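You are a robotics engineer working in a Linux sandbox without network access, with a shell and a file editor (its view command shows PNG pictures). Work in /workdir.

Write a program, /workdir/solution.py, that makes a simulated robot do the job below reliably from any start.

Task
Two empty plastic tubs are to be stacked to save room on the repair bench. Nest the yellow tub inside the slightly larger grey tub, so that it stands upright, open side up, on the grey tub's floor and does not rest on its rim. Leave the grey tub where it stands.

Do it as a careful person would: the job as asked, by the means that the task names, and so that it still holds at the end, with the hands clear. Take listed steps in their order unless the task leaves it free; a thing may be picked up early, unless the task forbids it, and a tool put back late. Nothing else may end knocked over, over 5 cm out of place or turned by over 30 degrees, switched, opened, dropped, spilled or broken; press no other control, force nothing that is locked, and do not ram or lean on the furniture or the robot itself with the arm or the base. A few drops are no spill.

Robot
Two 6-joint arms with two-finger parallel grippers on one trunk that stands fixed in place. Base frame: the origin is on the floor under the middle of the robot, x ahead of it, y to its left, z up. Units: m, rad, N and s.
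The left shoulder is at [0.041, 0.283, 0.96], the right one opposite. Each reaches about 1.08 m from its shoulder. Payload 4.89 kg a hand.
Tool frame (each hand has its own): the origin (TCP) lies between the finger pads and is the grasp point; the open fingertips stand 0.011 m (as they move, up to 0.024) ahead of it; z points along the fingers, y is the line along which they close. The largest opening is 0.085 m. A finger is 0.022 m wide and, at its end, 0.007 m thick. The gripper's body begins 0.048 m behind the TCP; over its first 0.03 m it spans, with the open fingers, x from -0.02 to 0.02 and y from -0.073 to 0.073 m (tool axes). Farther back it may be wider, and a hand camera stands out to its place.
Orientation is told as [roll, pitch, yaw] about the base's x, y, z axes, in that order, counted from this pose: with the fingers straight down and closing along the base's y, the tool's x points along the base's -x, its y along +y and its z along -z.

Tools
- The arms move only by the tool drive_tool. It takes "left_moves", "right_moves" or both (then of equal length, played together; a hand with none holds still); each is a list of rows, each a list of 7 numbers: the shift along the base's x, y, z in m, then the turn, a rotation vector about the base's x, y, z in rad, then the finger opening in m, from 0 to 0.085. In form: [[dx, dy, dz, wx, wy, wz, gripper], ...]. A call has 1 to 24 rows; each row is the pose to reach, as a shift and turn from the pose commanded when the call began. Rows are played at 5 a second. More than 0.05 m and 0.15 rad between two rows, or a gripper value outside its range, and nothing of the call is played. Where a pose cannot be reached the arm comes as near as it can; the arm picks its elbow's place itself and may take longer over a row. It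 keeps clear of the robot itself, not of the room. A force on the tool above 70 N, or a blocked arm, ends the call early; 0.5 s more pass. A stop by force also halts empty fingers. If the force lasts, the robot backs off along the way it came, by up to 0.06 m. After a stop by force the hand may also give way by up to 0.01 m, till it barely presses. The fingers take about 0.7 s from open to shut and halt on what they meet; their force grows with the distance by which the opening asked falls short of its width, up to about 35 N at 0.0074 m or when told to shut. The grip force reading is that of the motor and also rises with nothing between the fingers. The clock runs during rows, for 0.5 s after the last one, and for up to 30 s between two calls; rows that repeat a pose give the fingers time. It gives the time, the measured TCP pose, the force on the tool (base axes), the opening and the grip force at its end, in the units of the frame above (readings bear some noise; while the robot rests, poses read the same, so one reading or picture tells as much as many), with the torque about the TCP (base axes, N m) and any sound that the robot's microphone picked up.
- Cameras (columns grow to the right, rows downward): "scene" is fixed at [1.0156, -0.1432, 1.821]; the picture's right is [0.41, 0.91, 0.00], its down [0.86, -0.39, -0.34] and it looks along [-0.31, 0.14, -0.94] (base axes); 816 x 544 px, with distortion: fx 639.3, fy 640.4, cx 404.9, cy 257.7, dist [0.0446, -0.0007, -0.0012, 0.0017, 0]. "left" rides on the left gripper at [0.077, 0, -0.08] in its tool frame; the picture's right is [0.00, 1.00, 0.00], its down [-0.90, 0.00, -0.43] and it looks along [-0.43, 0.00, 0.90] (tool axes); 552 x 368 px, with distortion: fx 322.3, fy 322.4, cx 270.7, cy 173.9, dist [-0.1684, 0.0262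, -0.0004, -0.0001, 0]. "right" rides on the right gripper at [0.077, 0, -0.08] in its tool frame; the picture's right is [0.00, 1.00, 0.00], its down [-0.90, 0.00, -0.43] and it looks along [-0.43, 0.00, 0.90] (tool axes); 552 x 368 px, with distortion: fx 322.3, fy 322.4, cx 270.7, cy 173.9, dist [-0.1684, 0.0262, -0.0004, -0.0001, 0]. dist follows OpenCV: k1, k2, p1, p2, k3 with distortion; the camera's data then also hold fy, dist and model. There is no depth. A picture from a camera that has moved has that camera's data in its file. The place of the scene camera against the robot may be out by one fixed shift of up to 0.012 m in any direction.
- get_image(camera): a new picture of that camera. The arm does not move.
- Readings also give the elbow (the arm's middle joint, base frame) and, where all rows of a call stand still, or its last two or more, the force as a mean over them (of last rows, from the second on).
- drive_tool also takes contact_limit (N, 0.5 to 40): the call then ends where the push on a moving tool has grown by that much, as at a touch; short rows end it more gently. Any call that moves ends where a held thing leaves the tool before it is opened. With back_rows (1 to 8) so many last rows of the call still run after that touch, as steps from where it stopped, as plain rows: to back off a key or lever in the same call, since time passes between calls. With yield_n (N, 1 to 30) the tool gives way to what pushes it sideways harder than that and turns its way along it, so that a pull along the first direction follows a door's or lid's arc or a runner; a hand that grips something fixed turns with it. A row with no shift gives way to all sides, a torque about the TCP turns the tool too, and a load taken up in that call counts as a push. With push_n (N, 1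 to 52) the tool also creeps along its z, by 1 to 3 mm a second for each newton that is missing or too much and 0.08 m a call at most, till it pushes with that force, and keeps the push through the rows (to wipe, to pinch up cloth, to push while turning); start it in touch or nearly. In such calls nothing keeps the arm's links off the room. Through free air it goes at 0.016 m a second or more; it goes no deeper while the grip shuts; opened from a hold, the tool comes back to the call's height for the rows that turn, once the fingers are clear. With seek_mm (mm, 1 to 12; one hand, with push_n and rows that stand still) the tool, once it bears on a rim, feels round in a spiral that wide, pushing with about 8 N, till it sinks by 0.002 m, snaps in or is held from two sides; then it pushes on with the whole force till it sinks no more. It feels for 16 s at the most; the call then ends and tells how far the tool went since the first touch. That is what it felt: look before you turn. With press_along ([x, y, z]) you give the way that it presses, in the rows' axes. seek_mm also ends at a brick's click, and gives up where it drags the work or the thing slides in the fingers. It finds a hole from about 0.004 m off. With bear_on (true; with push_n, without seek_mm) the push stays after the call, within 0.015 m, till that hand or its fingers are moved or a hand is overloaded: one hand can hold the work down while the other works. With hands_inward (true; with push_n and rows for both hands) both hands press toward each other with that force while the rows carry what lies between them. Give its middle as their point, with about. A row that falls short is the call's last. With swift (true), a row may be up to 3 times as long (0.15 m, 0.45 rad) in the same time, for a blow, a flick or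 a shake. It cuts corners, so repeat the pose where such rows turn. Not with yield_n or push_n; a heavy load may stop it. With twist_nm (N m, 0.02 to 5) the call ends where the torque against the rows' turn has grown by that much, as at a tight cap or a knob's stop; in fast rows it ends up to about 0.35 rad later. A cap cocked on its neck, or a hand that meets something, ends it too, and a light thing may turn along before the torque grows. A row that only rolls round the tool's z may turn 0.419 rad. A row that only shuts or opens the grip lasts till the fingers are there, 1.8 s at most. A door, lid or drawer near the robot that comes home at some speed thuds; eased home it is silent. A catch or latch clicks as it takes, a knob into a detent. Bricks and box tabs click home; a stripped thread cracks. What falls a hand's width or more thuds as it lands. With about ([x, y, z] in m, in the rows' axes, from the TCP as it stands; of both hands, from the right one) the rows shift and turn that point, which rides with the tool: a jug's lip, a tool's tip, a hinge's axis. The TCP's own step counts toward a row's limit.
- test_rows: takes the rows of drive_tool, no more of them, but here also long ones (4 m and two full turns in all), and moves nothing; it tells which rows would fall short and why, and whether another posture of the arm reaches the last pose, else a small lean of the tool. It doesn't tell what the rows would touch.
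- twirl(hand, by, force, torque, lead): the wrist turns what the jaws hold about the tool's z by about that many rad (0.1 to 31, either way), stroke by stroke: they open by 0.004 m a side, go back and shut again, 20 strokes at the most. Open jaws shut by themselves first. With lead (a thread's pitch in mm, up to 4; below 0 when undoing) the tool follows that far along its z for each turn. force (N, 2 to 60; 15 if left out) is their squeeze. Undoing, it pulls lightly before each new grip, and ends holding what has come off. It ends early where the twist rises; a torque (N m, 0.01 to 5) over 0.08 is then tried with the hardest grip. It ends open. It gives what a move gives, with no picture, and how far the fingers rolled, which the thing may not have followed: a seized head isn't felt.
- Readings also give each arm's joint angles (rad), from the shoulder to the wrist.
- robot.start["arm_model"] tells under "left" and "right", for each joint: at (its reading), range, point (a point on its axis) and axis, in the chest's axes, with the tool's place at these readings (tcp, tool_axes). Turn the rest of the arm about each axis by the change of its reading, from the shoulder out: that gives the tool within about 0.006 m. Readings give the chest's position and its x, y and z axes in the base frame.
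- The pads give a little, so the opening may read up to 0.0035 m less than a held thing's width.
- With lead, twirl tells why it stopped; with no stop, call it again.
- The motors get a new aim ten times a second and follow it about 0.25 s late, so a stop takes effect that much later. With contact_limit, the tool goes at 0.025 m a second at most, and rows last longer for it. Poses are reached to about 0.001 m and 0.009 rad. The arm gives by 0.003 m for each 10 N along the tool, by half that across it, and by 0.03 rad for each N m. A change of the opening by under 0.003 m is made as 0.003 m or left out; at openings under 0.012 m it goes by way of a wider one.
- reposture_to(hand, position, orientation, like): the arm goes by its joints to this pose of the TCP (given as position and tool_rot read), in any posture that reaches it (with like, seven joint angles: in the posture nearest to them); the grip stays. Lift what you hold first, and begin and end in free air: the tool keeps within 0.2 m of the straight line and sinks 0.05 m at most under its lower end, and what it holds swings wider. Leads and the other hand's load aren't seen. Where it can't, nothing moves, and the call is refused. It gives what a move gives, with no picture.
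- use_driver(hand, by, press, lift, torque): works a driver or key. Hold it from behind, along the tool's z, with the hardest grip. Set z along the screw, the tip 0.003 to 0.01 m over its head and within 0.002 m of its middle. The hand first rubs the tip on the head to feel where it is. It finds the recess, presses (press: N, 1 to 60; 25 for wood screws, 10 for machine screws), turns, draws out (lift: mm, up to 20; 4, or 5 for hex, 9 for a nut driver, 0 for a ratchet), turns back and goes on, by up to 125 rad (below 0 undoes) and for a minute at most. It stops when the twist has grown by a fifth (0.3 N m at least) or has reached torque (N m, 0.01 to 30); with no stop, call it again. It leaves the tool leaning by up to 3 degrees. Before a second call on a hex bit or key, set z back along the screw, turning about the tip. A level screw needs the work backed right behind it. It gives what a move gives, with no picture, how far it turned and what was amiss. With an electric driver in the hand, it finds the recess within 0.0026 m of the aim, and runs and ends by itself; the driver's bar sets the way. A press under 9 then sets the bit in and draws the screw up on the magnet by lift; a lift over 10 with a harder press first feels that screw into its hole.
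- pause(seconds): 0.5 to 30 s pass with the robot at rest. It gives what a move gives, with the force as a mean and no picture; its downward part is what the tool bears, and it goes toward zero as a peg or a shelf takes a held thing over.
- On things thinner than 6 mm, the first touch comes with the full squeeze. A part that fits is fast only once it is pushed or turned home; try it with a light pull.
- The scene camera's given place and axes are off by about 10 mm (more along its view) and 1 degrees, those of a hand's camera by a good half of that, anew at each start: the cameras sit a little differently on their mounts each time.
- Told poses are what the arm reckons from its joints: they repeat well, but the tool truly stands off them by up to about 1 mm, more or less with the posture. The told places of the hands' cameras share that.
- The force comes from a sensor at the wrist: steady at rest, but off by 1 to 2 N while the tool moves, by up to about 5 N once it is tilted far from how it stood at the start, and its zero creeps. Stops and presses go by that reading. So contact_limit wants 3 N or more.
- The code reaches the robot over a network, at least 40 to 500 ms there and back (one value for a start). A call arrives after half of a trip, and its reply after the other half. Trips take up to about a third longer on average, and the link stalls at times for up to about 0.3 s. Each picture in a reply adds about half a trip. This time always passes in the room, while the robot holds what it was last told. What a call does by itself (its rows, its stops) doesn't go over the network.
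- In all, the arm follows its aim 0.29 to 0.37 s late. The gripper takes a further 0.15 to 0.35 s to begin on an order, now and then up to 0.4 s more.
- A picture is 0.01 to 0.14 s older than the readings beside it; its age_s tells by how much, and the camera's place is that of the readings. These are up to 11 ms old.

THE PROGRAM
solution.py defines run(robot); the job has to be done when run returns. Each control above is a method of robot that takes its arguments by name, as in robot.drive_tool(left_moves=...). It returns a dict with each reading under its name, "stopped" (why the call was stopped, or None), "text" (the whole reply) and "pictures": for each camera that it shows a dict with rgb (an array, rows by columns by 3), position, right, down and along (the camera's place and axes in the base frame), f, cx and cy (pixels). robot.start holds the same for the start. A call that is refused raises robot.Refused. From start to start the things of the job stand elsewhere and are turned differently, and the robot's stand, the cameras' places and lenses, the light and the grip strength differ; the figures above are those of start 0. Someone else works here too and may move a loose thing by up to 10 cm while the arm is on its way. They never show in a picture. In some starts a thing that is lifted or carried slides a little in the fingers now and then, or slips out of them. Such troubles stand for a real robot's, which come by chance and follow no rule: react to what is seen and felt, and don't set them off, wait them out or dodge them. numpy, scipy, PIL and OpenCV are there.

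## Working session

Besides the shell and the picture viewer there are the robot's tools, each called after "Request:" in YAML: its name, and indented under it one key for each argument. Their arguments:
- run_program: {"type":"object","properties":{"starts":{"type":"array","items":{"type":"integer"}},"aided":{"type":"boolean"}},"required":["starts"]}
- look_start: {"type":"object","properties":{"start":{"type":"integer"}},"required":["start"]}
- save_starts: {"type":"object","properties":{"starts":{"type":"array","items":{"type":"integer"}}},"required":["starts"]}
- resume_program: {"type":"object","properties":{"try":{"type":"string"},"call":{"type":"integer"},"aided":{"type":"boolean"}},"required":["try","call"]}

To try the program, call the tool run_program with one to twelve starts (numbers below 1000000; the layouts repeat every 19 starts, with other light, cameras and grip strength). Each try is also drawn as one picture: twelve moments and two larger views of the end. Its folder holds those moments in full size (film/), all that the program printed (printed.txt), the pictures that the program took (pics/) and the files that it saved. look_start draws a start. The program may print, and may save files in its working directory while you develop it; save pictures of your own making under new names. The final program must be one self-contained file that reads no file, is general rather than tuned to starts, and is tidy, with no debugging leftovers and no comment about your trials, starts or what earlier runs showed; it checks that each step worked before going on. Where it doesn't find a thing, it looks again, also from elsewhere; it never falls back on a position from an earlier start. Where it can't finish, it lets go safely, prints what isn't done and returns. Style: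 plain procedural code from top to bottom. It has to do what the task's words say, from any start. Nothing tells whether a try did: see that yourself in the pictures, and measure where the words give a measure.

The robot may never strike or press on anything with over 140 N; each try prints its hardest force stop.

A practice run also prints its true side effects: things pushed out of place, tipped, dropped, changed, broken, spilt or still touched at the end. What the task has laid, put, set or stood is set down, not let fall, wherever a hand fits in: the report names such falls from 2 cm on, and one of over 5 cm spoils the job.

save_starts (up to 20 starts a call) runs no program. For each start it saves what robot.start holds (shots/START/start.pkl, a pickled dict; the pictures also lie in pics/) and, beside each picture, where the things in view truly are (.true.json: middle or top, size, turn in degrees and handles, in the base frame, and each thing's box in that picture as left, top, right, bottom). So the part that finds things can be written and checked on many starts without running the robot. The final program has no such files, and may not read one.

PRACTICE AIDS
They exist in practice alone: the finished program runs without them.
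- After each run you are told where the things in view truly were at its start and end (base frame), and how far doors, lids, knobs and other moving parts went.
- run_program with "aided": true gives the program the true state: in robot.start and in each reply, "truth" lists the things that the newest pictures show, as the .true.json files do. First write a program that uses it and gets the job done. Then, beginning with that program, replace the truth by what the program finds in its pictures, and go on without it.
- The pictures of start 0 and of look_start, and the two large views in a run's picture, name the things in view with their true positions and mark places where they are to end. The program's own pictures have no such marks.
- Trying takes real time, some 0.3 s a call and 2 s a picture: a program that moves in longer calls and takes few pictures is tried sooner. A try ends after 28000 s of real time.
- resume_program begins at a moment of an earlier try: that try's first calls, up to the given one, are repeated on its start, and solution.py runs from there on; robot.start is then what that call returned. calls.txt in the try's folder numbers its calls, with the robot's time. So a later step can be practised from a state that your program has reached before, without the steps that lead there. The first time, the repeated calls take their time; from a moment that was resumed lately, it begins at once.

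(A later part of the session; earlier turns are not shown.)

View /tmp/m0.png

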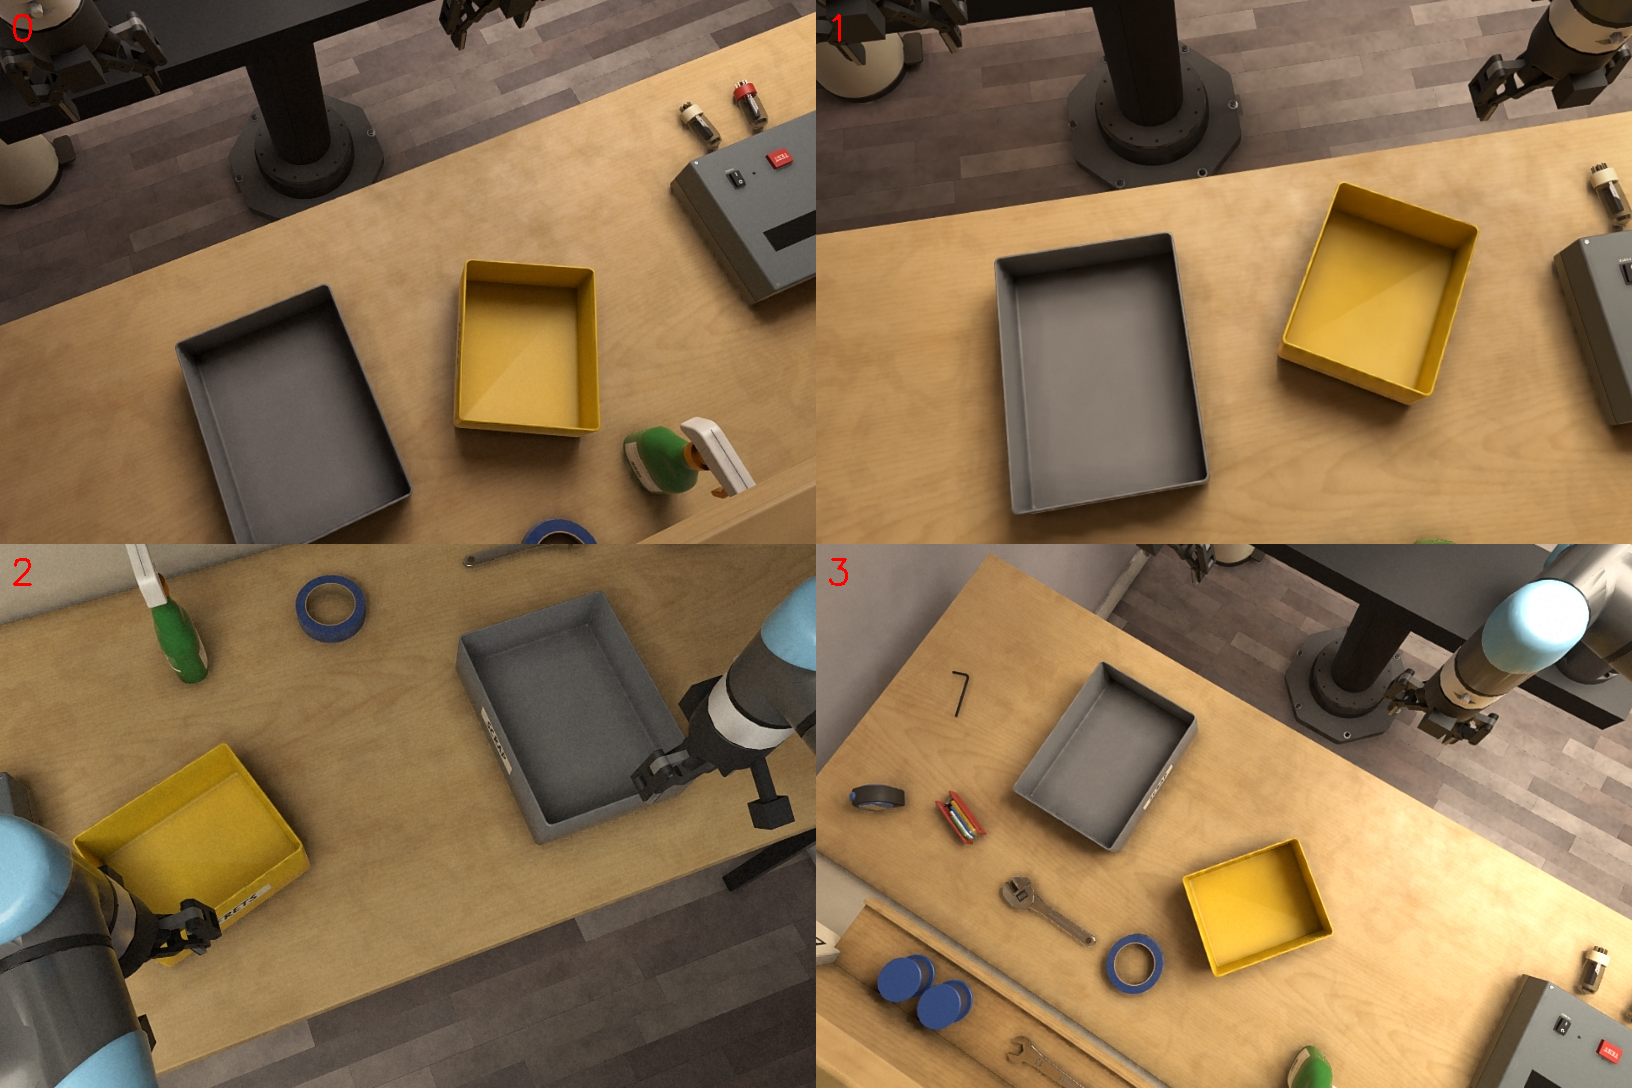

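View /tmp/m1.png

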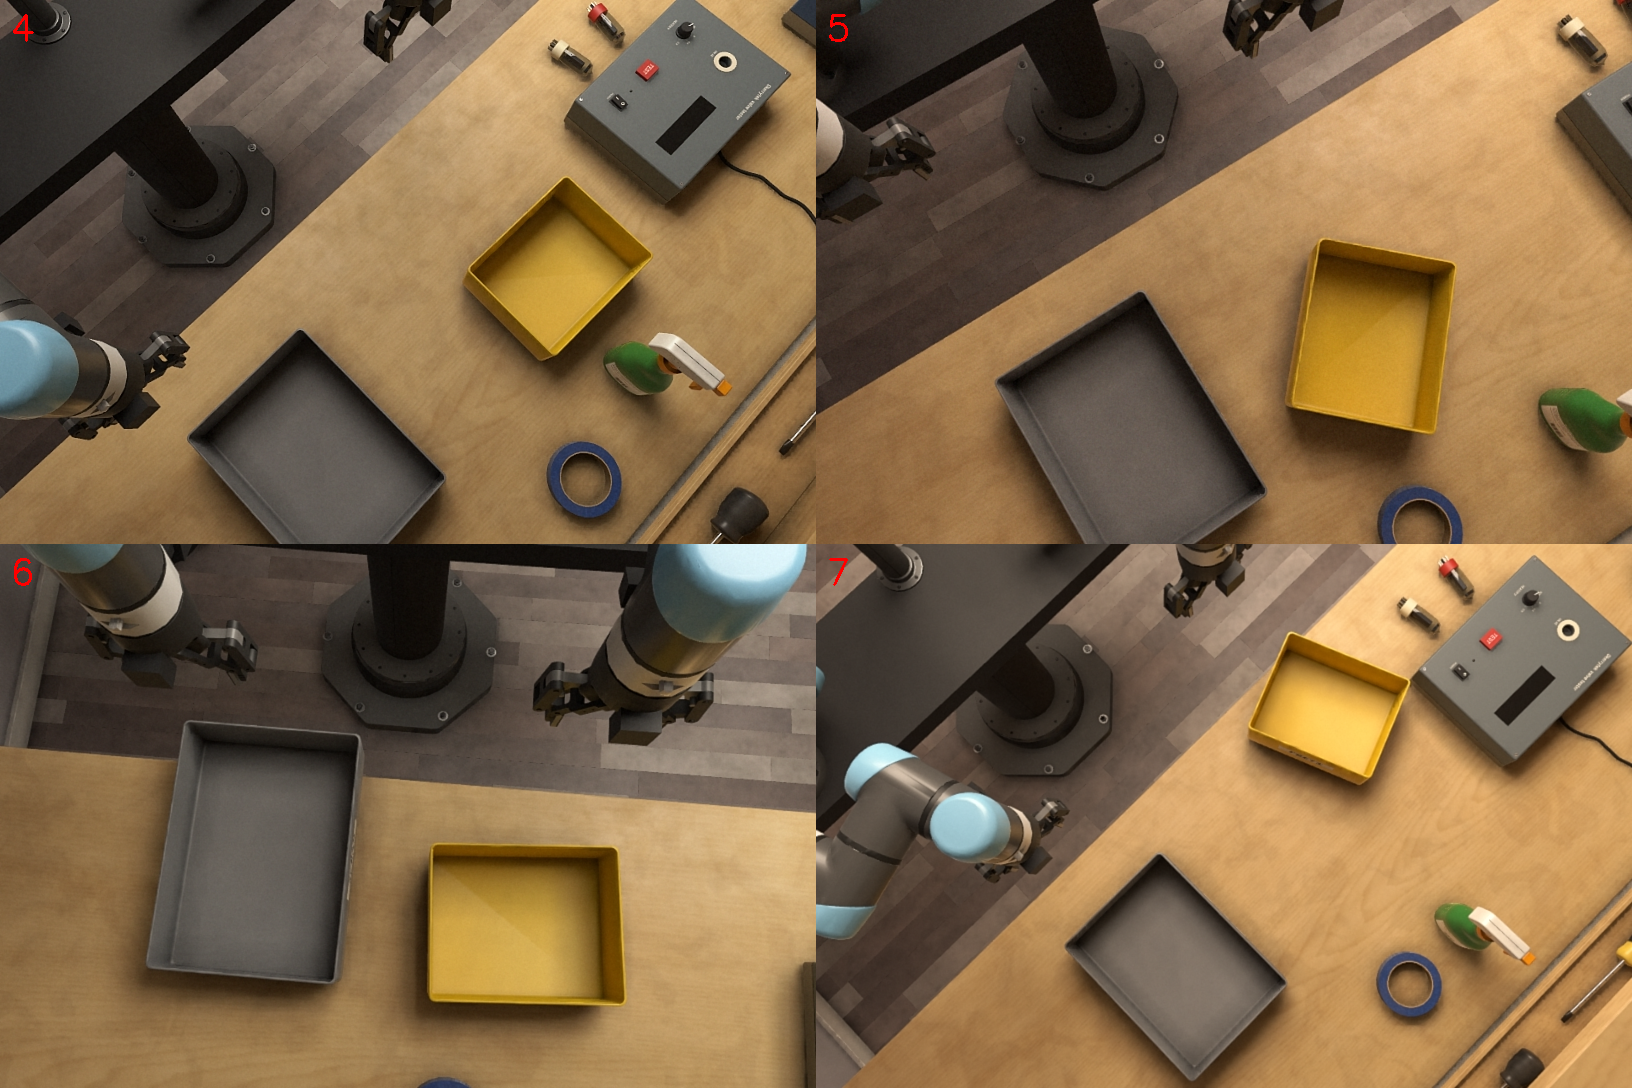

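View /tmp/m2.png

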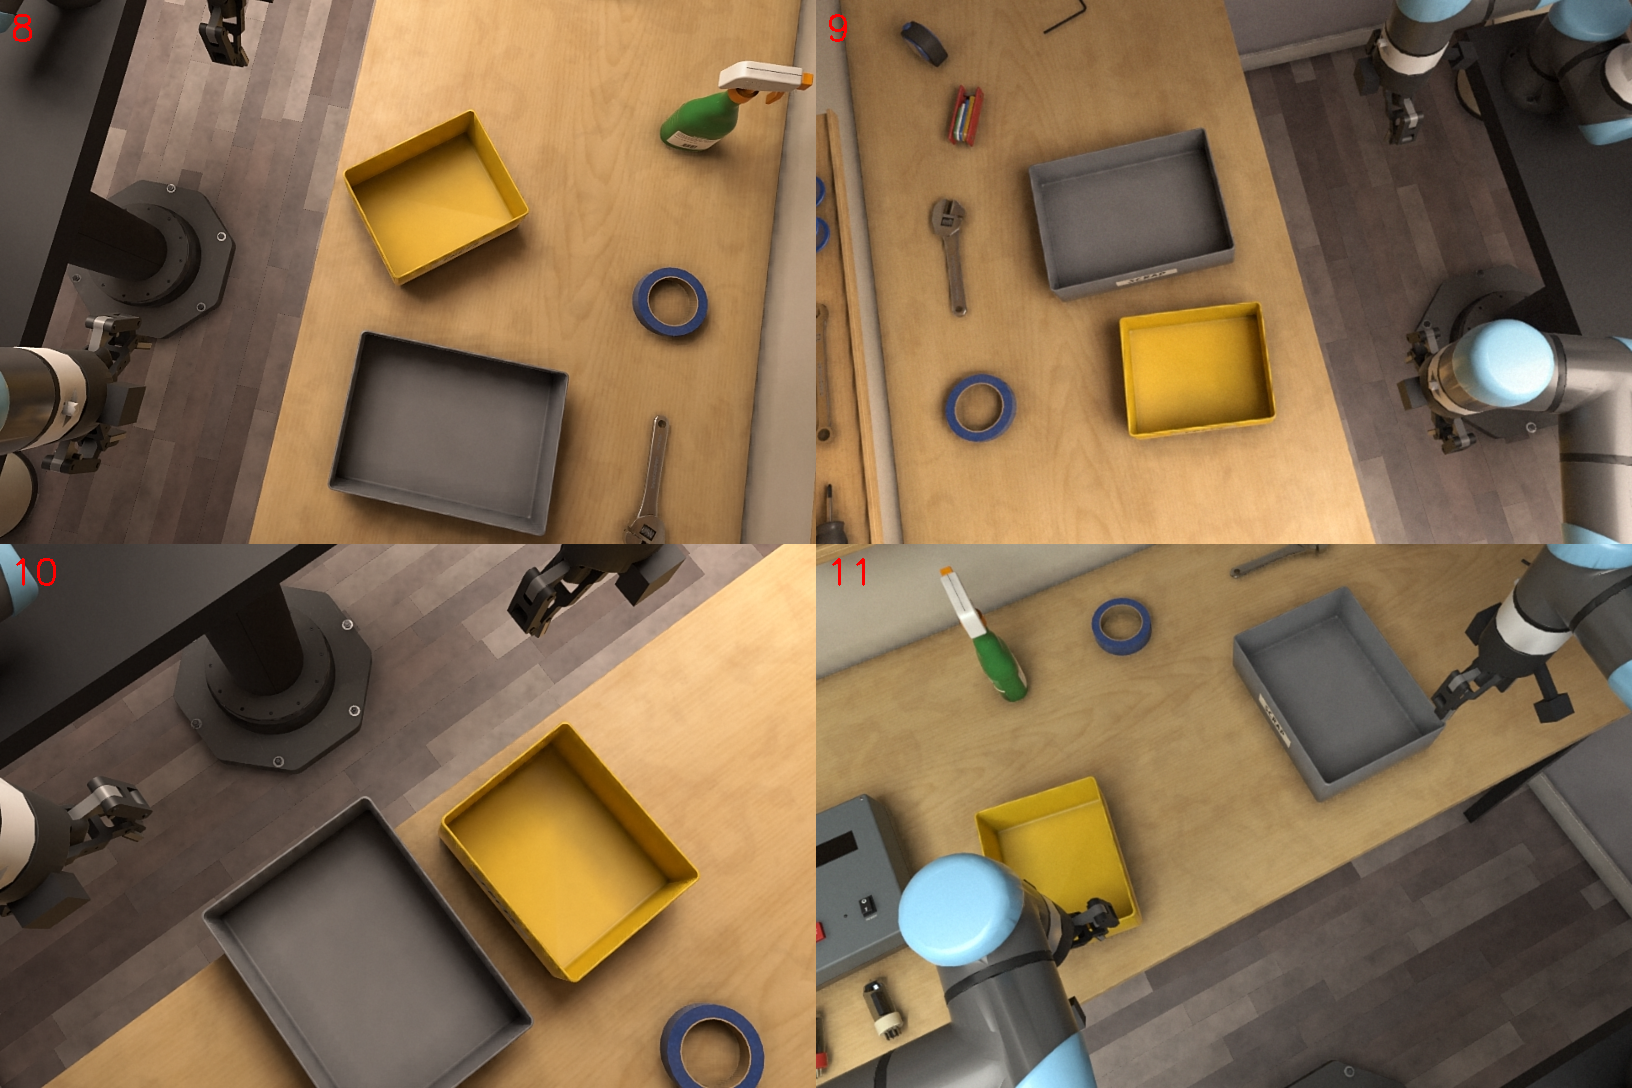

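View /tmp/m3.png

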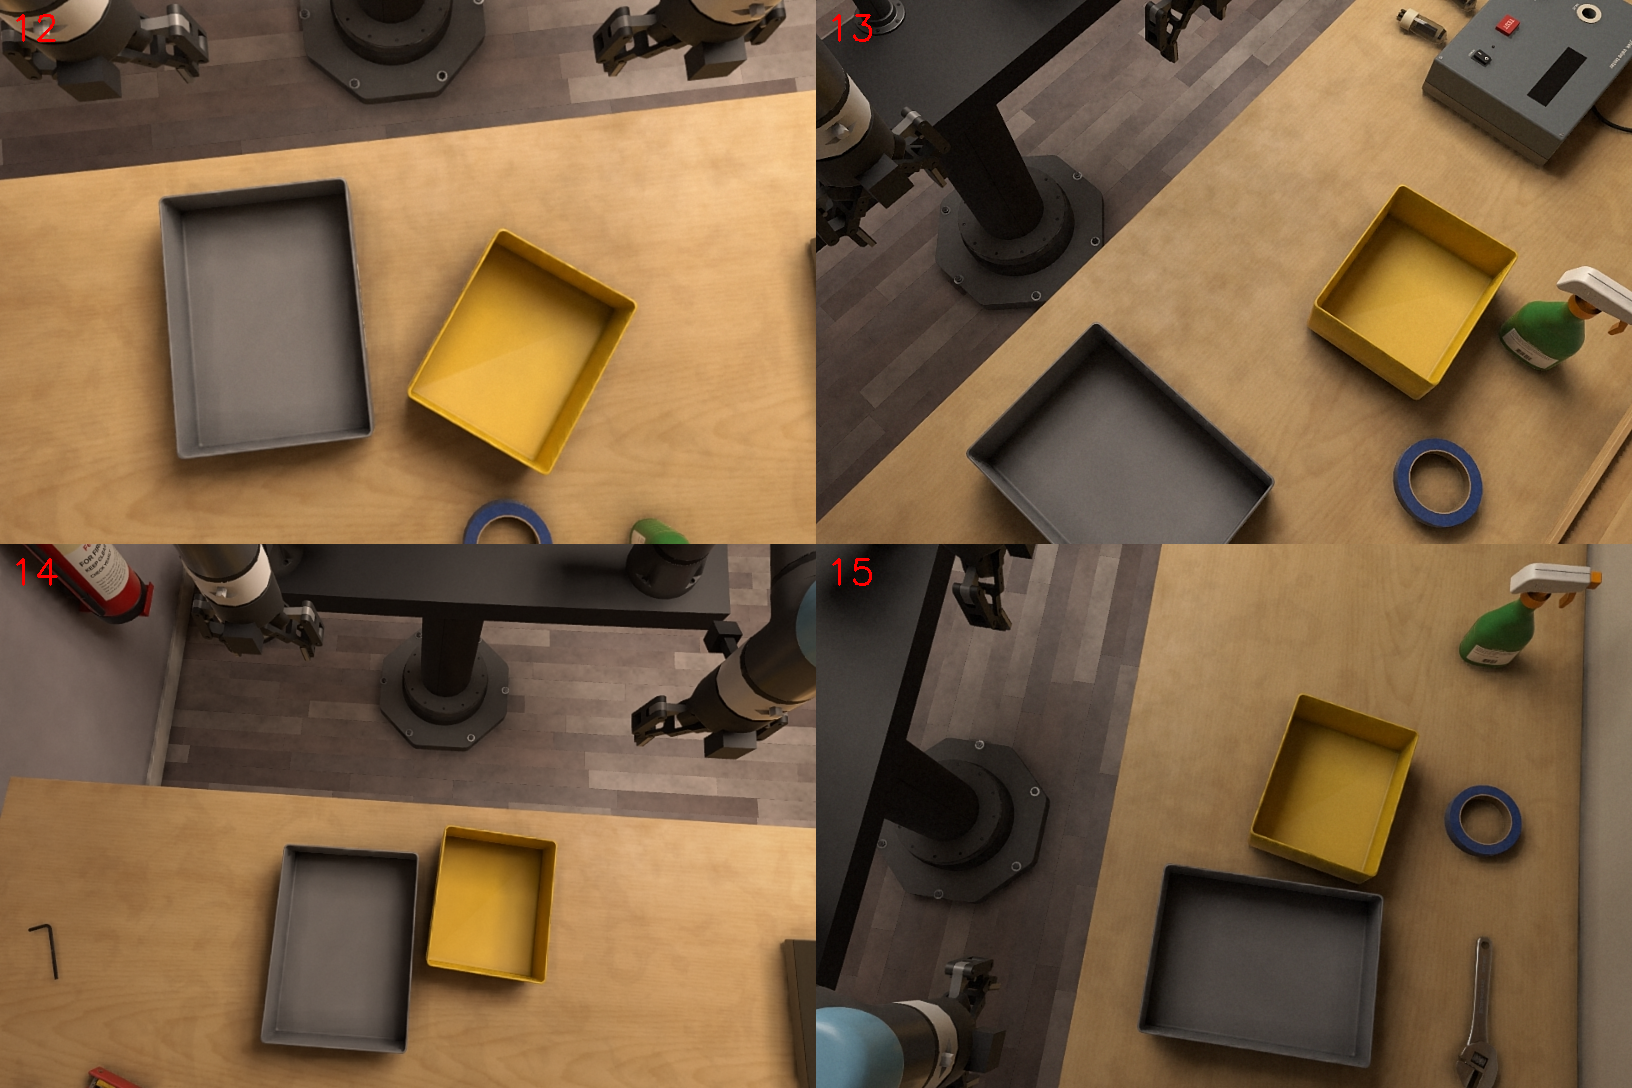

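View /tmp/m4.png

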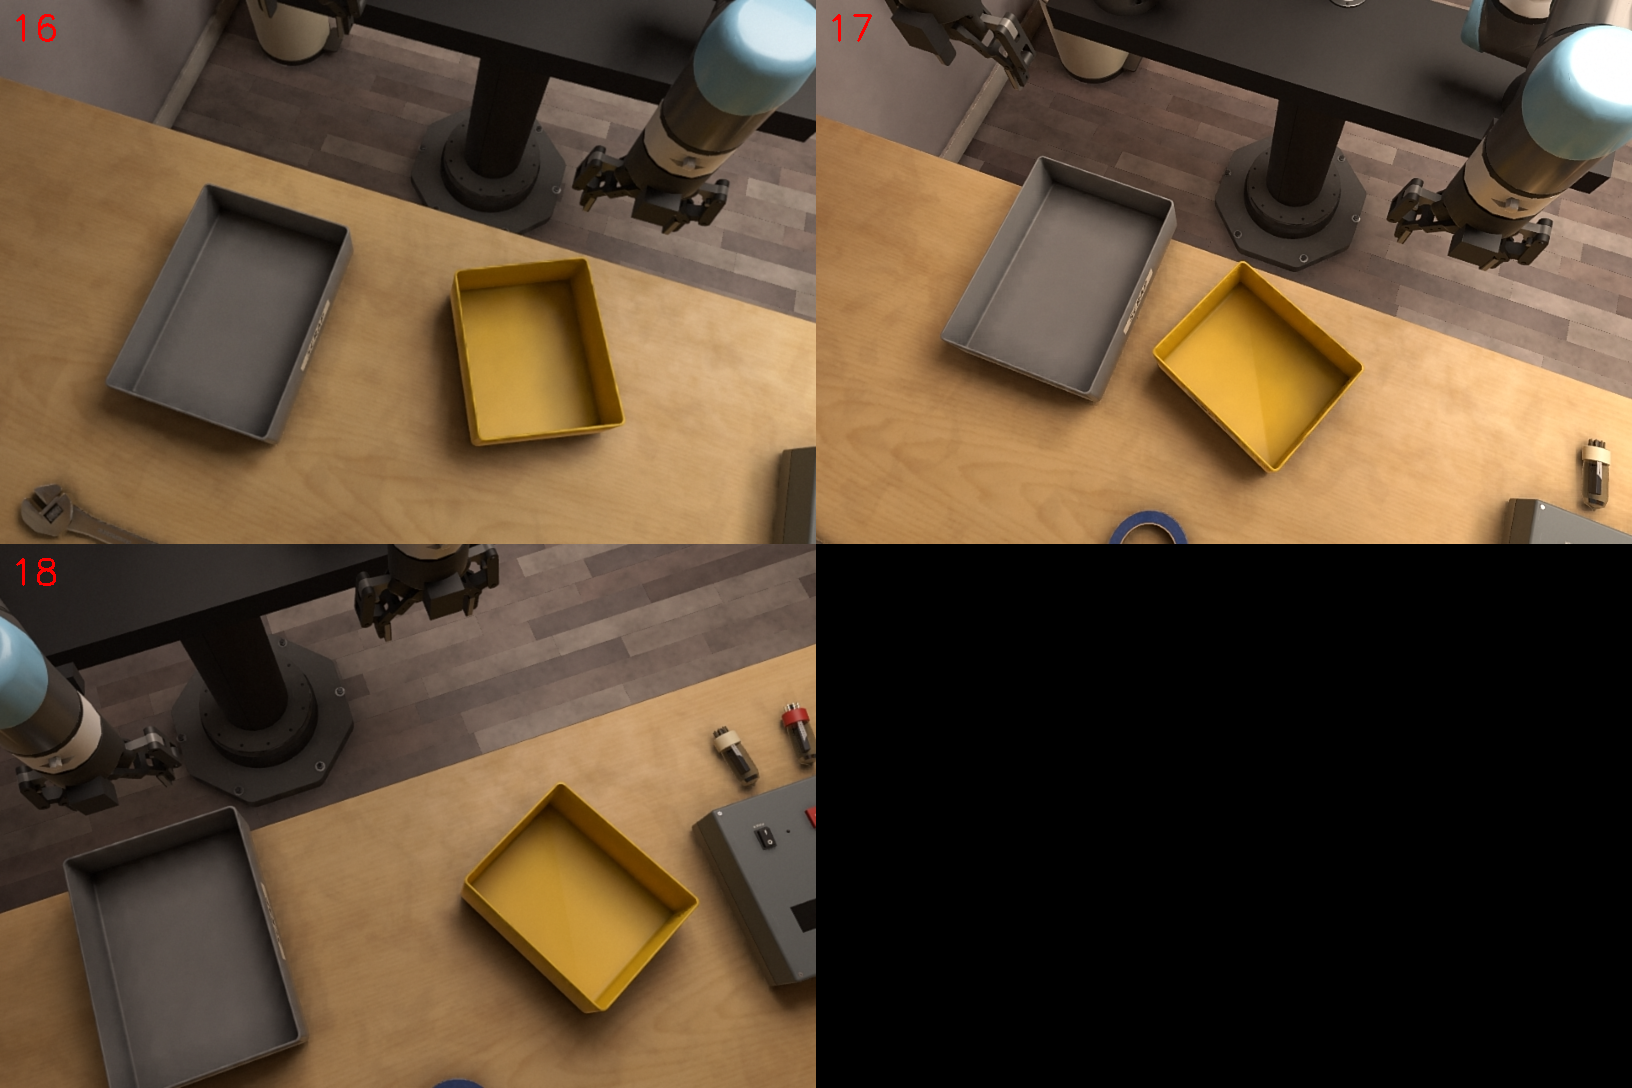

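```bash
cd /workdir; python3 -c "
import pickle,json,numpy as np
for i in range(19):
    s=pickle.load(open(f'shots/{i}/start.pkl','rb'))
    T={}
    for c in ['scene','left','right']:
        for t in json.load(open(f'shots/{i}/pics/000_{c}.true.json'))['things']: T[t['name']]=t
    print(i,s['left_position'],s['right_position'],s['left_tool_rot'],s['right_tool_rot'],s['chest position'],s['pictures']['scene']['position'],s['pictures']['scene']['f'],s['pictures']['scene']['rgb'].shape,s['pictures']['left']['f'])
    for n,t in T.items():
        print('    ',n,{k:v for k,v in t.items() if k in('centre','top','size','yaw','foot_top_z')})
"
```

```text
0 [0.5138, 0.2224, 1.0848] [0.4968, -0.2596, 1.1789] [0.004, 0.0, -0.002] [0.0, 0.0, 0.0] [-0.0001, -0.0001, 0.96] [ 1.0156 -0.1432  1.821 ] 639.3 (544, 816, 3) 322.3
     frets tub {'centre': [0.91, 0.106, 0.925], 'size': [0.22, 0.18, 0.09], 'yaw': -28.0, 'foot_top_z': [0.88, 0.97]}
     scrap tape tub {'top': [0.873, -0.22, 0.883], 'size': [0.288, 0.208], 'yaw': 180.0}
     amplifier valve {'centre': [0.692, 0.546, 0.895], 'size': [0.031, 0.031, 0.086], 'yaw': -88.0, 'foot_top_z': [0.876, 0.914]}
     valve tester power switch {'centre': [0.814, 0.495, 0.965]}
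1 [0.6296, 0.4245, 1.079] [0.5166, -0.2176, 1.1798] [0.0, 0.0, 0.0] [0.0, 0.0, -0.002] [0.0, 0.0, 0.96] [0.991  0.014  1.8357] 740.5 (544, 816, 3) 322.3
     frets tub {'centre': [0.781, 0.252, 0.925], 'size': [0.22, 0.18, 0.09], 'yaw': 150.0, 'foot_top_z': [0.88, 0.97]}
     scrap tape tub {'centre': [0.82, -0.096, 0.92], 'size': [0.3, 0.22, 0.08], 'yaw': 180.0, 'foot_top_z': [0.88, 0.96]}
     valve tester power switch {'centre': [0.814, 0.545, 0.965]}
     amplifier valve {'centre': [0.691, 0.691, 0.895], 'size': [0.031, 0.031, 0.086], 'yaw': 83.0, 'foot_top_z': [0.876, 0.914]}
     valve tester test key {'centre': [0.81, 0.62, 0.963]}
     valve tester heater v selector {'centre': [0.808, 0.715, 0.969]}
     valve tester {'centre': [0.87, 0.64, 0.921], 'size': [0.28, 0.22, 0.082], 'yaw': -90.0, 'foot_top_z': [0.88, 0.962]}
2 [0.6353, 0.3412, 1.1418] [0.6344, -0.2312, 1.0991] [0.0, -0.002, 0.0] [0.0, 0.0, 0.0] [0.0001, 0.0001, 0.9601] [0.4455 0.1641 1.8197] 738.7 (544, 816, 3) 322.3
     frets tub {'centre': [0.802, 0.309, 0.925], 'size': [0.22, 0.18, 0.09], 'yaw': -73.0, 'foot_top_z': [0.88, 0.97]}
     scrap tape tub {'centre': [0.82, -0.223, 0.92], 'size': [0.3, 0.22, 0.08], 'yaw': 180.0, 'foot_top_z': [0.88, 0.96]}
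     valve tester power switch {'centre': [0.814, 0.545, 0.965]}
     amplifier valve {'centre': [0.691, 0.691, 0.895], 'size': [0.031, 0.031, 0.086], 'yaw': 83.0, 'foot_top_z': [0.876, 0.914]}
     valve tester test key {'centre': [0.81, 0.62, 0.963]}
     valve tester {'centre': [0.87, 0.64, 0.921], 'size': [0.28, 0.22, 0.082], 'yaw': -90.0, 'foot_top_z': [0.88, 0.962]}
     valve tester heater v selector {'centre': [0.808, 0.715, 0.969]}
3 [0.5429, 0.1376, 1.1156] [0.5253, -0.3233, 1.143] [0.0, 0.0, -0.001] [0.0, 0.0, 0.0] [-0.0, -0.0001, 0.9601] [0.9195 0.0132 1.8623] 490.4 (544, 816, 3) 322.3
     frets tub {'centre': [0.912, 0.075, 0.925], 'size': [0.22, 0.18, 0.09], 'yaw': 141.0, 'foot_top_z': [0.88, 0.97]}
     scrap tape tub {'centre': [0.82, -0.309, 0.92], 'size': [0.3, 0.22, 0.08], 'yaw': 180.0, 'foot_top_z': [0.88, 0.96]}
4 [0.5572, 0.3228, 1.1171] [0.6601, -0.2433, 1.0817] [0.0, 0.0, -0.002] [0.0, 0.0, -0.002] [-0.0001, 0.0, 0.9599] [ 0.91   -0.0532  1.857 ] 631.0 (544, 816, 3) 322.3
     frets tub {'centre': [0.922, 0.278, 0.925], 'size': [0.22, 0.18, 0.09], 'yaw': -92.0, 'foot_top_z': [0.88, 0.97]}
     scrap tape tub {'centre': [0.863, -0.17, 0.92], 'size': [0.3, 0.22, 0.08], 'yaw': 180.0, 'foot_top_z': [0.88, 0.96]}
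     valve tester power switch {'centre': [0.814, 0.545, 0.965]}
     amplifier valve {'centre': [0.692, 0.596, 0.895], 'size': [0.031, 0.031, 0.086], 'yaw': -88.0, 'foot_top_z': [0.876, 0.914]}
     valve tester test key {'centre': [0.81, 0.62, 0.963]}
5 [0.5413, 0.1438, 1.1537] [0.4634, -0.3148, 1.1286] [0.0, 0.0, -0.002] [0.002, 0.0, 0.0] [0.0001, 0.0, 0.9602] [ 0.8205 -0.1272  1.8637] 701.2 (544, 816, 3) 322.3
     frets tub {'centre': [0.879, 0.081, 0.925], 'size': [0.22, 0.18, 0.09], 'yaw': 137.0, 'foot_top_z': [0.88, 0.97]}
     scrap tape tub {'centre': [0.82, -0.247, 0.92], 'size': [0.3, 0.22, 0.08], 'yaw': 180.0, 'foot_top_z': [0.88, 0.96]}
6 [0.5576, 0.2399, 1.1397] [0.5335, -0.1714, 1.1223] [0.003, -0.002, -0.002] [0.002, -0.002, -0.002] [0.0, -0.0002, 0.9599] [0.7885 0.0701 1.7954] 719.1 (544, 816, 3) 322.3
     frets tub {'centre': [0.748, 0.201, 0.925], 'size': [0.22, 0.18, 0.09], 'yaw': -86.0, 'foot_top_z': [0.88, 0.97]}
     scrap tape tub {'centre': [0.687, -0.12, 0.92], 'size': [0.3, 0.22, 0.08], 'yaw': 180.0, 'foot_top_z': [0.88, 0.96]}
7 [0.4744, 0.2986, 1.1676] [0.5428, -0.1391, 1.0833] [0.0, 0.0, -0.002] [0.002, -0.002, -0.002] [-0.0001, -0.0001, 0.9601] [0.7922 0.025  2.1959] 753.4 (544, 816, 3) 322.3
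     frets tub {'centre': [0.697, 0.351, 0.925], 'size': [0.22, 0.18, 0.09], 'yaw': 22.0, 'foot_top_z': [0.88, 0.97]}
     scrap tape tub {'centre': [0.82, -0.129, 0.92], 'size': [0.3, 0.22, 0.08], 'yaw': 180.0, 'foot_top_z': [0.88, 0.96]}
8 [0.5209, 0.2076, 1.1482] [0.5098, -0.2331, 1.1801] [0.0, 0.0, 0.0] [0.0, 0.0, -0.002] [-0.0, 0.0, 0.96] [ 0.7789 -0.1533  1.8213] 609.4 (544, 816, 3) 322.3
     frets tub {'centre': [0.784, 0.101, 0.925], 'size': [0.22, 0.18, 0.09], 'yaw': 39.0, 'foot_top_z': [0.88, 0.97]}
     scrap tape tub {'top': [0.87, -0.225, 0.883], 'size': [0.288, 0.208], 'yaw': 180.0}
9 [0.5485, 0.1158, 1.1385] [0.4908, -0.2695, 1.1625] [0.0, 0.0, 0.0] [0.0, 0.0, 0.0] [0.0001, -0.0001, 0.9599] [0.8261 0.1645 2.1101] 753.4 (544, 816, 3) 322.3
     frets tub {'centre': [0.824, -0.01, 0.925], 'size': [0.22, 0.18, 0.09], 'yaw': 173.0, 'foot_top_z': [0.88, 0.97]}
     scrap tape tub {'top': [0.87, -0.289, 0.883], 'size': [0.288, 0.208], 'yaw': 180.0}
10 [0.5339, 0.1709, 1.1662] [0.4803, -0.2894, 1.1736] [0.0, 0.0, 0.0] [0.0, 0.0, 0.0] [-0.0, 0.0001, 0.9603] [ 0.675  -0.1241  1.769 ] 753.4 (544, 816, 3) 322.3
     frets tub {'centre': [0.708, 0.078, 0.925], 'size': [0.22, 0.18, 0.09], 'yaw': 2.0, 'foot_top_z': [0.88, 0.97]}
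     scrap tape tub {'centre': [0.68, -0.17, 0.92], 'size': [0.3, 0.22, 0.08], 'yaw': -180.0, 'foot_top_z': [0.88, 0.96]}
11 [0.6045, 0.2615, 1.1047] [0.6526, -0.3397, 1.1048] [0.0, 0.0, 0.0] [0.0, -0.001, 0.0] [0.0, 0.0001, 0.96] [0.4562 0.1486 1.799 ] 600.8 (544, 816, 3) 322.3
     frets tub {'centre': [0.75, 0.248, 0.925], 'size': [0.22, 0.18, 0.09], 'yaw': 172.0, 'foot_top_z': [0.88, 0.97]}
     scrap tape tub {'centre': [0.82, -0.267, 0.92], 'size': [0.3, 0.22, 0.08], 'yaw': -180.0, 'foot_top_z': [0.88, 0.96]}
     valve tester power switch {'centre': [0.814, 0.495, 0.965]}
     amplifier valve {'centre': [0.691, 0.641, 0.895], 'size': [0.031, 0.031, 0.086], 'yaw': 83.0, 'foot_top_z': [0.876, 0.914]}
     valve tester test key {'centre': [0.81, 0.57, 0.963]}
12 [0.5978, 0.2051, 1.142] [0.5758, -0.2738, 1.184] [0.0, 0.0, -0.002] [0.0, 0.0, 0.0] [-0.0, 0.0, 0.9599] [ 0.8402 -0.0668  1.819 ] 753.4 (544, 816, 3) 322.3
     frets tub {'centre': [0.855, 0.068, 0.925], 'size': [0.22, 0.18, 0.09], 'yaw': -36.0, 'foot_top_z': [0.88, 0.97]}
     scrap tape tub {'centre': [0.783, -0.22, 0.92], 'size': [0.3, 0.22, 0.08], 'yaw': 180.0, 'foot_top_z': [0.88, 0.96]}
     valve tester power switch {'centre': [0.814, 0.495, 0.965]}
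     amplifier valve {'centre': [0.692, 0.546, 0.895], 'size': [0.031, 0.031, 0.086], 'yaw': -88.0, 'foot_top_z': [0.876, 0.914]}
13 [0.5334, 0.1724, 1.0901] [0.504, -0.2457, 1.1679] [0.0, 0.0, 0.0] [0.0, 0.0, 0.0] [-0.0001, -0.0, 0.9599] [ 0.9801 -0.2947  1.8328] 713.8 (544, 816, 3) 322.3
     frets tub {'centre': [0.947, 0.139, 0.925], 'size': [0.22, 0.18, 0.09], 'yaw': -85.0, 'foot_top_z': [0.88, 0.97]}
     scrap tape tub {'centre': [0.82, -0.283, 0.92], 'size': [0.3, 0.22, 0.08], 'yaw': 180.0, 'foot_top_z': [0.88, 0.96]}
     valve tester power switch {'centre': [0.814, 0.495, 0.965]}
14 [0.5843, 0.262, 1.1763] [0.496, -0.2612, 1.1851] [0.0, 0.0, 0.0] [0.0, 0.0, 0.0] [0.0001, 0.0, 0.9601] [ 0.8466 -0.0565  1.8511] 540.7 (544, 816, 3) 322.3
     frets tub {'centre': [0.79, 0.068, 0.925], 'size': [0.22, 0.18, 0.09], 'yaw': 175.0, 'foot_top_z': [0.88, 0.97]}
     scrap tape tub {'top': [0.87, -0.162, 0.883], 'size': [0.288, 0.208], 'yaw': 180.0}
15 [0.4665, 0.0846, 1.1818] [0.5234, -0.3919, 1.1233] [0.0, 0.002, -0.002] [-0.003, 0.0, 0.002] [0.0, 0.0001, 0.96] [ 0.7572 -0.2934  1.8284] 658.4 (544, 816, 3) 322.3
     frets tub {'centre': [0.888, -0.023, 0.925], 'size': [0.22, 0.18, 0.09], 'yaw': -102.0, 'foot_top_z': [0.88, 0.97]}
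     scrap tape tub {'centre': [0.82, -0.278, 0.92], 'size': [0.3, 0.22, 0.08], 'yaw': 180.0, 'foot_top_z': [0.88, 0.96]}
16 [0.6043, 0.1992, 1.0971] [0.5139, -0.2231, 1.1665] [0.0, 0.0, 0.0] [0.0, 0.0, 0.0] [-0.0001, 0.0001, 0.9601] [0.9864 0.0533 1.7719] 623.4 (544, 816, 3) 322.3
     frets tub {'centre': [0.751, 0.153, 0.925], 'size': [0.22, 0.18, 0.09], 'yaw': -155.0, 'foot_top_z': [0.88, 0.97]}
     scrap tape tub {'centre': [0.82, -0.238, 0.92], 'size': [0.3, 0.22, 0.08], 'yaw': 180.0, 'foot_top_z': [0.88, 0.96]}
     valve tester power switch {'centre': [0.814, 0.545, 0.965]}
17 [0.5648, 0.2337, 1.1354] [0.5585, -0.3242, 1.1849] [0.0, 0.0, 0.0] [0.0, -0.002, 0.0] [0.0, -0.0001, 0.96] [0.8944 0.0983 1.7456] 599.7 (544, 816, 3) 322.3
     frets tub {'centre': [0.722, 0.08, 0.925], 'size': [0.22, 0.18, 0.09], 'yaw': 67.0, 'foot_top_z': [0.88, 0.97]}
     scrap tape tub {'centre': [0.692, -0.22, 0.92], 'size': [0.3, 0.22, 0.08], 'yaw': 180.0, 'foot_top_z': [0.88, 0.96]}
     amplifier valve {'centre': [0.692, 0.546, 0.895], 'size': [0.031, 0.031, 0.086], 'yaw': -88.0, 'foot_top_z': [0.876, 0.914]}
18 [0.4937, 0.2657, 1.1548] [0.5513, -0.101, 1.0979] [0.0, 0.0, -0.002] [0.002, 0.0, -0.001] [0.0, 0.0002, 0.9598] [0.8997 0.1054 1.8747] 753.4 (544, 816, 3) 322.3
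     frets tub {'centre': [0.802, 0.356, 0.925], 'size': [0.22, 0.18, 0.09], 'yaw': -154.0, 'foot_top_z': [0.88, 0.97]}
     scrap tape tub {'centre': [0.706, -0.12, 0.92], 'size': [0.3, 0.22, 0.08], 'yaw': 180.0, 'foot_top_z': [0.88, 0.96]}
```

```bash
mkdir -p /workdir/dev && cd /workdir/dev && cat > common.py <<'E'
import pickle,json,numpy as np
def load(i):
    s=pickle.load(open(f'/workdir/shots/{i}/start.pkl','rb'))
    T={}
    for c in ['scene','left','right']:
        for t in json.load(open(f'/workdir/shots/{i}/pics/000_{c}.true.json'))['things']: T[t['name']]=t
    y=T['frets tub']; g=T['scrap tape tub']
    gc=g.get('centre',g.get('top'))
    return s,(y['centre'][0],y['centre'][1],np.radians(y['yaw'])),(gc[0],gc[1],np.radians(g['yaw']))
E
cat > reach.py <<'E'
from common import *
from scipy.spatial.transform import Rotation as Ro
def margin(side,p,R):
    sg=1 if side=='left' else -1
    B=np.array([0.06,0.42*sg,0.96]); a=R[:,2]
    W=p-0.242*a-B
    r=np.hypot(W[0],W[1]); th=np.arctan2(W[1],W[0])+sg*np.arcsin(0.134/r)
    e=np.array([np.cos(th),np.sin(th),0]); n=np.array([-e[1],e[0],0])
    u=np.cross(a,n); u/=np.linalg.norm(u)
    P=W-0.1*u
    d=np.hypot(P@e,P[2])
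    j6=np.arctan2(R[:,1]@u,R[:,1]@np.cross(u,a))
    return 0.817-d,j6
D=np.diag([-1.,1,-1])
for i in range(19):
    s,y,g=load(i)
    out=[]
    for side in ['left','right']:
      for kind in ['short','long']:
        row=[]
        for tilt in [0,15,25,35]:
          best=-1
          for w in ([0,2] if kind=='short' else [1,3]):
            half=0.11 if kind=='short' else 0.09
            for fl in [0,1]:
              for sg in [1]:
                for gy in [0,np.pi]:
                    m=1;js=[]
                    for (x,yy,yaw) in [y,(g[0],g[1],gy)]:
                      for z in [0.96,1.08]:
                        an=yaw+w*np.pi/2
                        p=np.array([x+half*np.cos(an),yy+half*np.sin(an),z])
                        R=Ro.from_euler('z',an+np.pi/2+fl*np.pi).as_matrix()@D@Ro.from_euler('y',sg*tilt,degrees=True).as_matrix()
                        mm,j=margin(side,p,R); m=min(m,mm); js.append(j)
                    if max(np.abs(js))<2.95: best=max(best,m)
          row.append('%4d'%(best*1000))
        out.append(side[0]+kind[0]+':'+''.join(row))
    print('%2d'%i,' | '.join(out))
R=D@Ro.from_euler('y',30,degrees=True).as_matrix(); print('tool x z-comp',R[2,0])
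s,y,g=load(0); print(margin('left',np.array(s['left_position']),D),margin('right',np.array(s['right_position']),D))
E
python3 reach.py
python3 -c "
import cv2,numpy as np
from common import *
rows=[]
for i in [0,2,6,10,16,17]:
    s,y,g=load(i); m=s['pictures']['scene']['rgb'].astype(np.float32)
    m=cv2.GaussianBlur(m,(0,0),1)+4
    br=m[...,2]/m[...,0]
    rows.append(cv2.applyColorMap(np.clip(br*230,0,255).astype(np.uint8),cv2.COLORMAP_TURBO))
cv2.imwrite('/tmp/c.png',cv2.resize(np.vstack([np.hstack(rows[:2]),np.hstack(rows[2:4]),np.hstack(rows[4:])]),None,fx=.8,fy=.8))
"
```

```text
 0 ls: -98 -52 -22   6 | ll:-127 -70 -34  -1 | rs: -97 -35   5  42 | rl: -73 -82-123-143
 1 ls:  11  54  82 110 | ll: -25  35  73 108 | rs:-106 -39   3  42 | rl: -51 -75 -90-105
 2 ls: -65 -17  14  45 | ll: -88 -32   2  35 | rs:-139 -75 -35   0 | rl:-108 -74 -52 -29
 3 ls:-122 -72 -38 -29 | ll:-138 -85 -51 -21 | rs: -99 -33   8  47 | rl: -53 -25 -55 -93
 4 ls: -61 -88-131-171 | ll: -94 -35   1  35 | rs:-182-127 -92 -61 | rl:-184-137-106 -77
 5 ls: -80 -32   0 -12 | ll:-102 -46 -11  19 | rs: -85 -18  24  64 | rl: -27 -29 -63 -77
 6 ls:  85 127 166 200 | ll:  64 121 139 125 | rs: -18  40  78 112 | rl: -13  32  62  91
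 7 ls:  -6  36  66  94 | ll: -40  18  46  13 | rs: -56 -20   3  26 | rl:-107 -67 -93 -61
 8 ls: -99 -53 -23   6 | ll:-127 -70 -34  -2 | rs:  54  62  67  71 | rl: -44 -78-119-157
 9 ls:-141 -92 -61 -30 | ll:-162-126-165-167 | rs:  57 100 129 141 | rl:  22 -38 -80-119
10 ls:  56 108 143 176 | ll:  42  96 132 165 | rs: 100 144 174 203 | rl:  67  61  60  91
11 ls: -94 -44 -12  19 | ll:-113 -58 -24   6 | rs: -49   8  46  82 | rl: -43 -24 -64 -85
12 ls: -39   9  42  30 | ll: -59  -4  30  63 | rs: -48  17  59  98 | rl:  -6  -5 -45 -75
13 ls:-105 -63 -25   8 | ll:-122 -68 -47 -63 | rs:-147 -83 -43  -7 | rl:-116 -82 -60 -73
14 ls: -61 -18  10  39 | ll: -96 -64-103 -77 | rs:  43  90 121 139 | rl:  14 -35  -2  26
15 ls:-101 -58 -18  12 | ll:-119 -65 -38 -49 | rs: -11  47  85 120 | rl:  -5   6 -35 -74
16 ls: -74 -26   5  36 | ll: -97 -41  -6  25 | rs:  46  64  77  89 | rl: -32  -9 -38 -77
17 ls:  15  22 -19 -23 | ll:   4  57  91 123 | rs:  95 136 163 188 | rl:  49 111 153 192
18 ls:  73 122 154 186 | ll:  50 108 145 179 | rs:-117 -92 -74 -57 | rl:-187-184-146-111
tool x z-comp 0.49999999999999994
(np.float64(0.29138385978407866), np.float64(-0.13652197311215833)) (np.float64(0.24091525786415435), np.float64(0.05981842957378941))
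```

View /tmp/c.png

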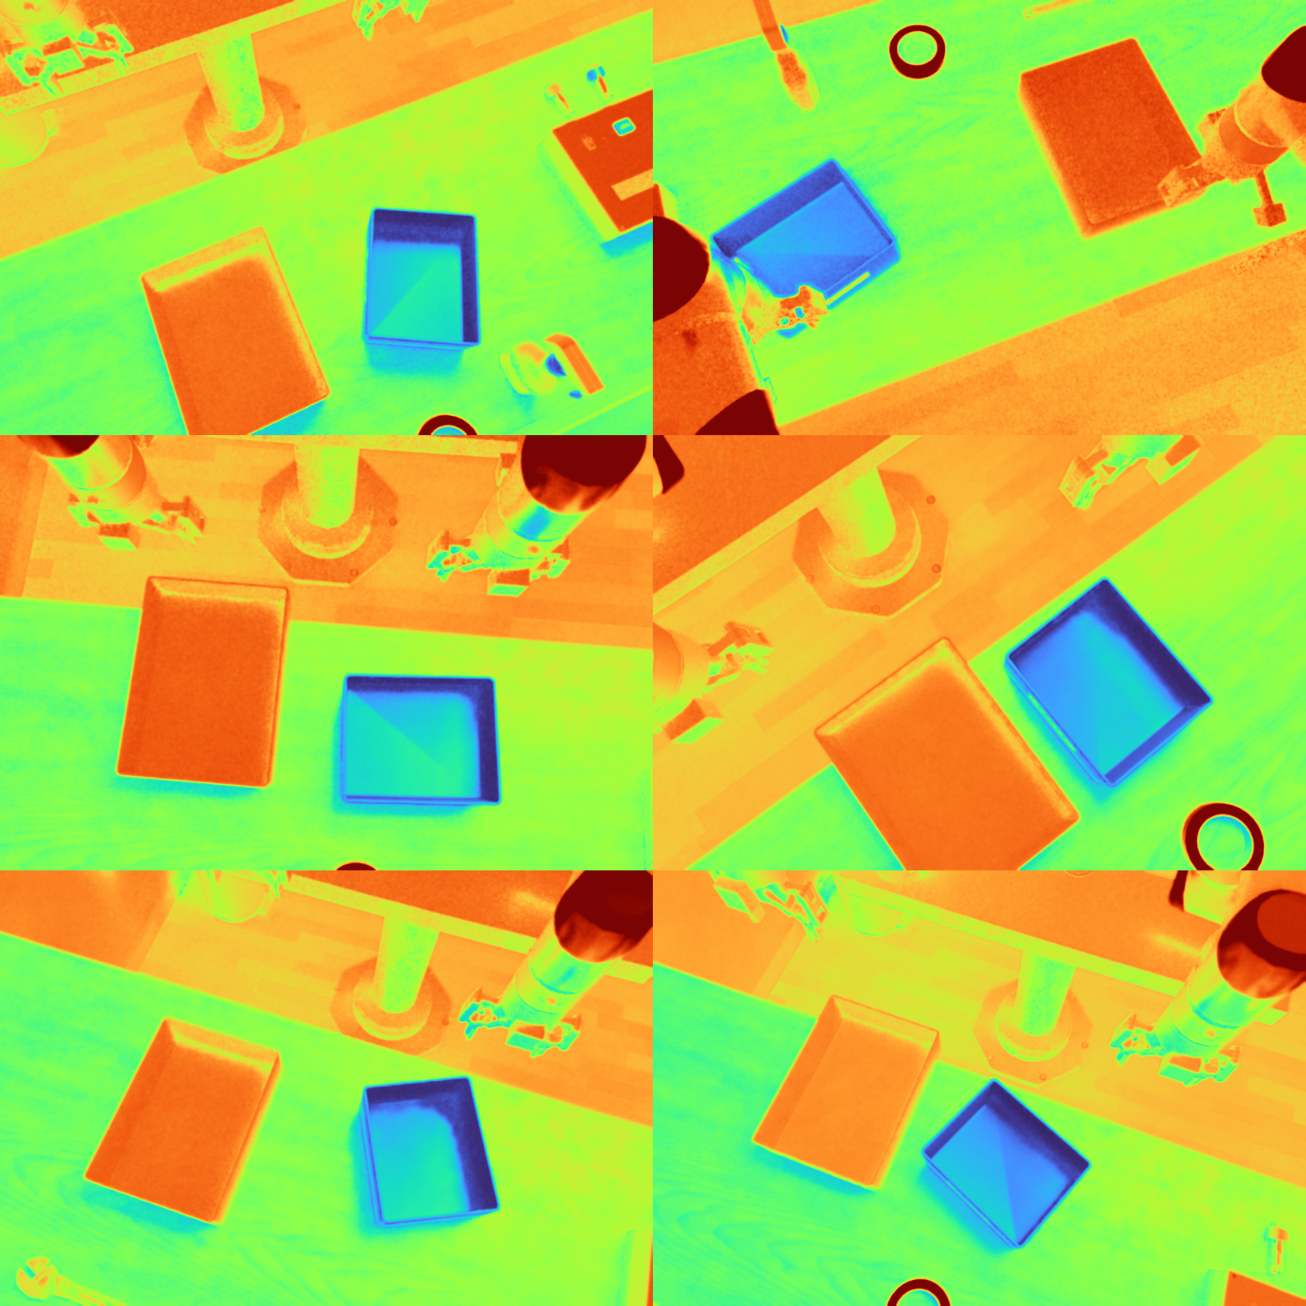

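```bash
cd /workdir && cat > solution.py <<'E'
import numpy as np, pickle
from scipy.spatial.transform import Rotation as Ro
D=np.diag([-1.,1,-1])
def run(robot):
    st={'r':robot.start}; log=[]
    def pose(h): r=st['r']; return np.array(list(r[h+'_position'])+list(r[h+'_tool_rot']))
    def go(h,t,op,step=0.03,**kw):
        t=np.array(t,float)
        for _ in range(3):
            p=pose(h); d=t-p
            n=int(max(1,np.ceil(np.linalg.norm(d[:3])/step),np.ceil(np.linalg.norm(d[3:])/0.12)))
            rows=[]
            for k in range(1,min(n,24)+1):
                q=p+d*k/n
                rows.append([*(q[:3]-p[:3]),*(Ro.from_euler('xyz',q[3:])*Ro.from_euler('xyz',p[3:]).inv()).as_rotvec(),op])
            r=robot.drive_tool(**{h+'_moves':[[float(v) for v in x] for x in rows]},**kw); st['r']=r
            print('GO',h,np.round(t,3),'pics',list(r.get('pictures',{})),'stopped',r['stopped'])
            print('   ',{k:v for k,v in r.items() if k.startswith(h) or k=='t'})
            if n<=24 or r['stopped']: break
        return r
    def look(tag):
        pics={}; T={}
        for c in ['scene','left','right']:
            r=robot.get_image(camera=c); pics[c]=r['pictures'][c]
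            for t in r['truth']: T[t['name']]=t
        print('LOOK',tag,T.get('frets tub'),T.get('scrap tape tub'))
        log.append((tag,pics,T,{k:v for k,v in r.items() if k!='pictures'}))
        pickle.dump(log,open('log.pkl','wb'))
        return T
    print(robot.start['truth'])
    r=go('left',[0.6,0.15,1.27,0,0,0],0.085); print(r['text'])
    go('right',[0.6,-0.22,1.27,0,0,0],0.085)
    T=look('high')
    y=T['frets tub']; g=T['scrap tape tub']; gc=g.get('centre',g.get('top'))
    a=(np.radians(y['yaw'])+np.pi/2)%np.pi-np.pi/2
    p=np.array(y['centre'][:2])-0.1085*np.array([np.cos(a),np.sin(a)])
    go('left',[0.62,0.32,1.27,0,0,-0.9],0.085)
    yaw=a+np.pi/2
    go('right',[*p,1.04,0,0,yaw],0.04)
    look('hover')
    go('right',[*p,0.958,0,0,yaw],0.04,step=0.01,contact_limit=5)
    r=go('right',pose('right'),0.0); print(r['text'])
    r=robot.pause(seconds=0.6); print(r['text'])
    look('gripped')
    go('right',[*p,0.98,0,0,yaw],0.0,step=0.01)
    r=robot.pause(seconds=0.6); print(r['text'])
    look('lift1')
    go('right',[*p,1.08,0,0,yaw],0.0,step=0.02)
    look('lift2')
    q=np.array(gc[:2])-[0.1085,0]
    go('right',[*q,1.08,0,0,np.pi/2],0.0,step=0.02)
    go('left',[0.72,0.1,1.3,0,0,-1.2],0.085)
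    r=robot.pause(seconds=0.6); print(r['text'])
    look('over')
    r=go('right',[*q,0.95,0,0,np.pi/2],0.0,step=0.005,contact_limit=4); print(r['text'])
    look('down')
    r=go('right',pose('right'),0.025); print(r['text'])
    go('right',[*q,1.08,0,0,np.pi/2],0.025)
    go('right',[0.6,-0.25,1.27,0,0,0],0.085)
    look('end')
    print(robot.test_rows(left_moves=[[0.5,0,0,0,0,0,0.08]]))
    print(robot.test_rows(left_moves=[[0.01,0,0,0,0,0,0.08]]))
E
```

```text
(no output)
```

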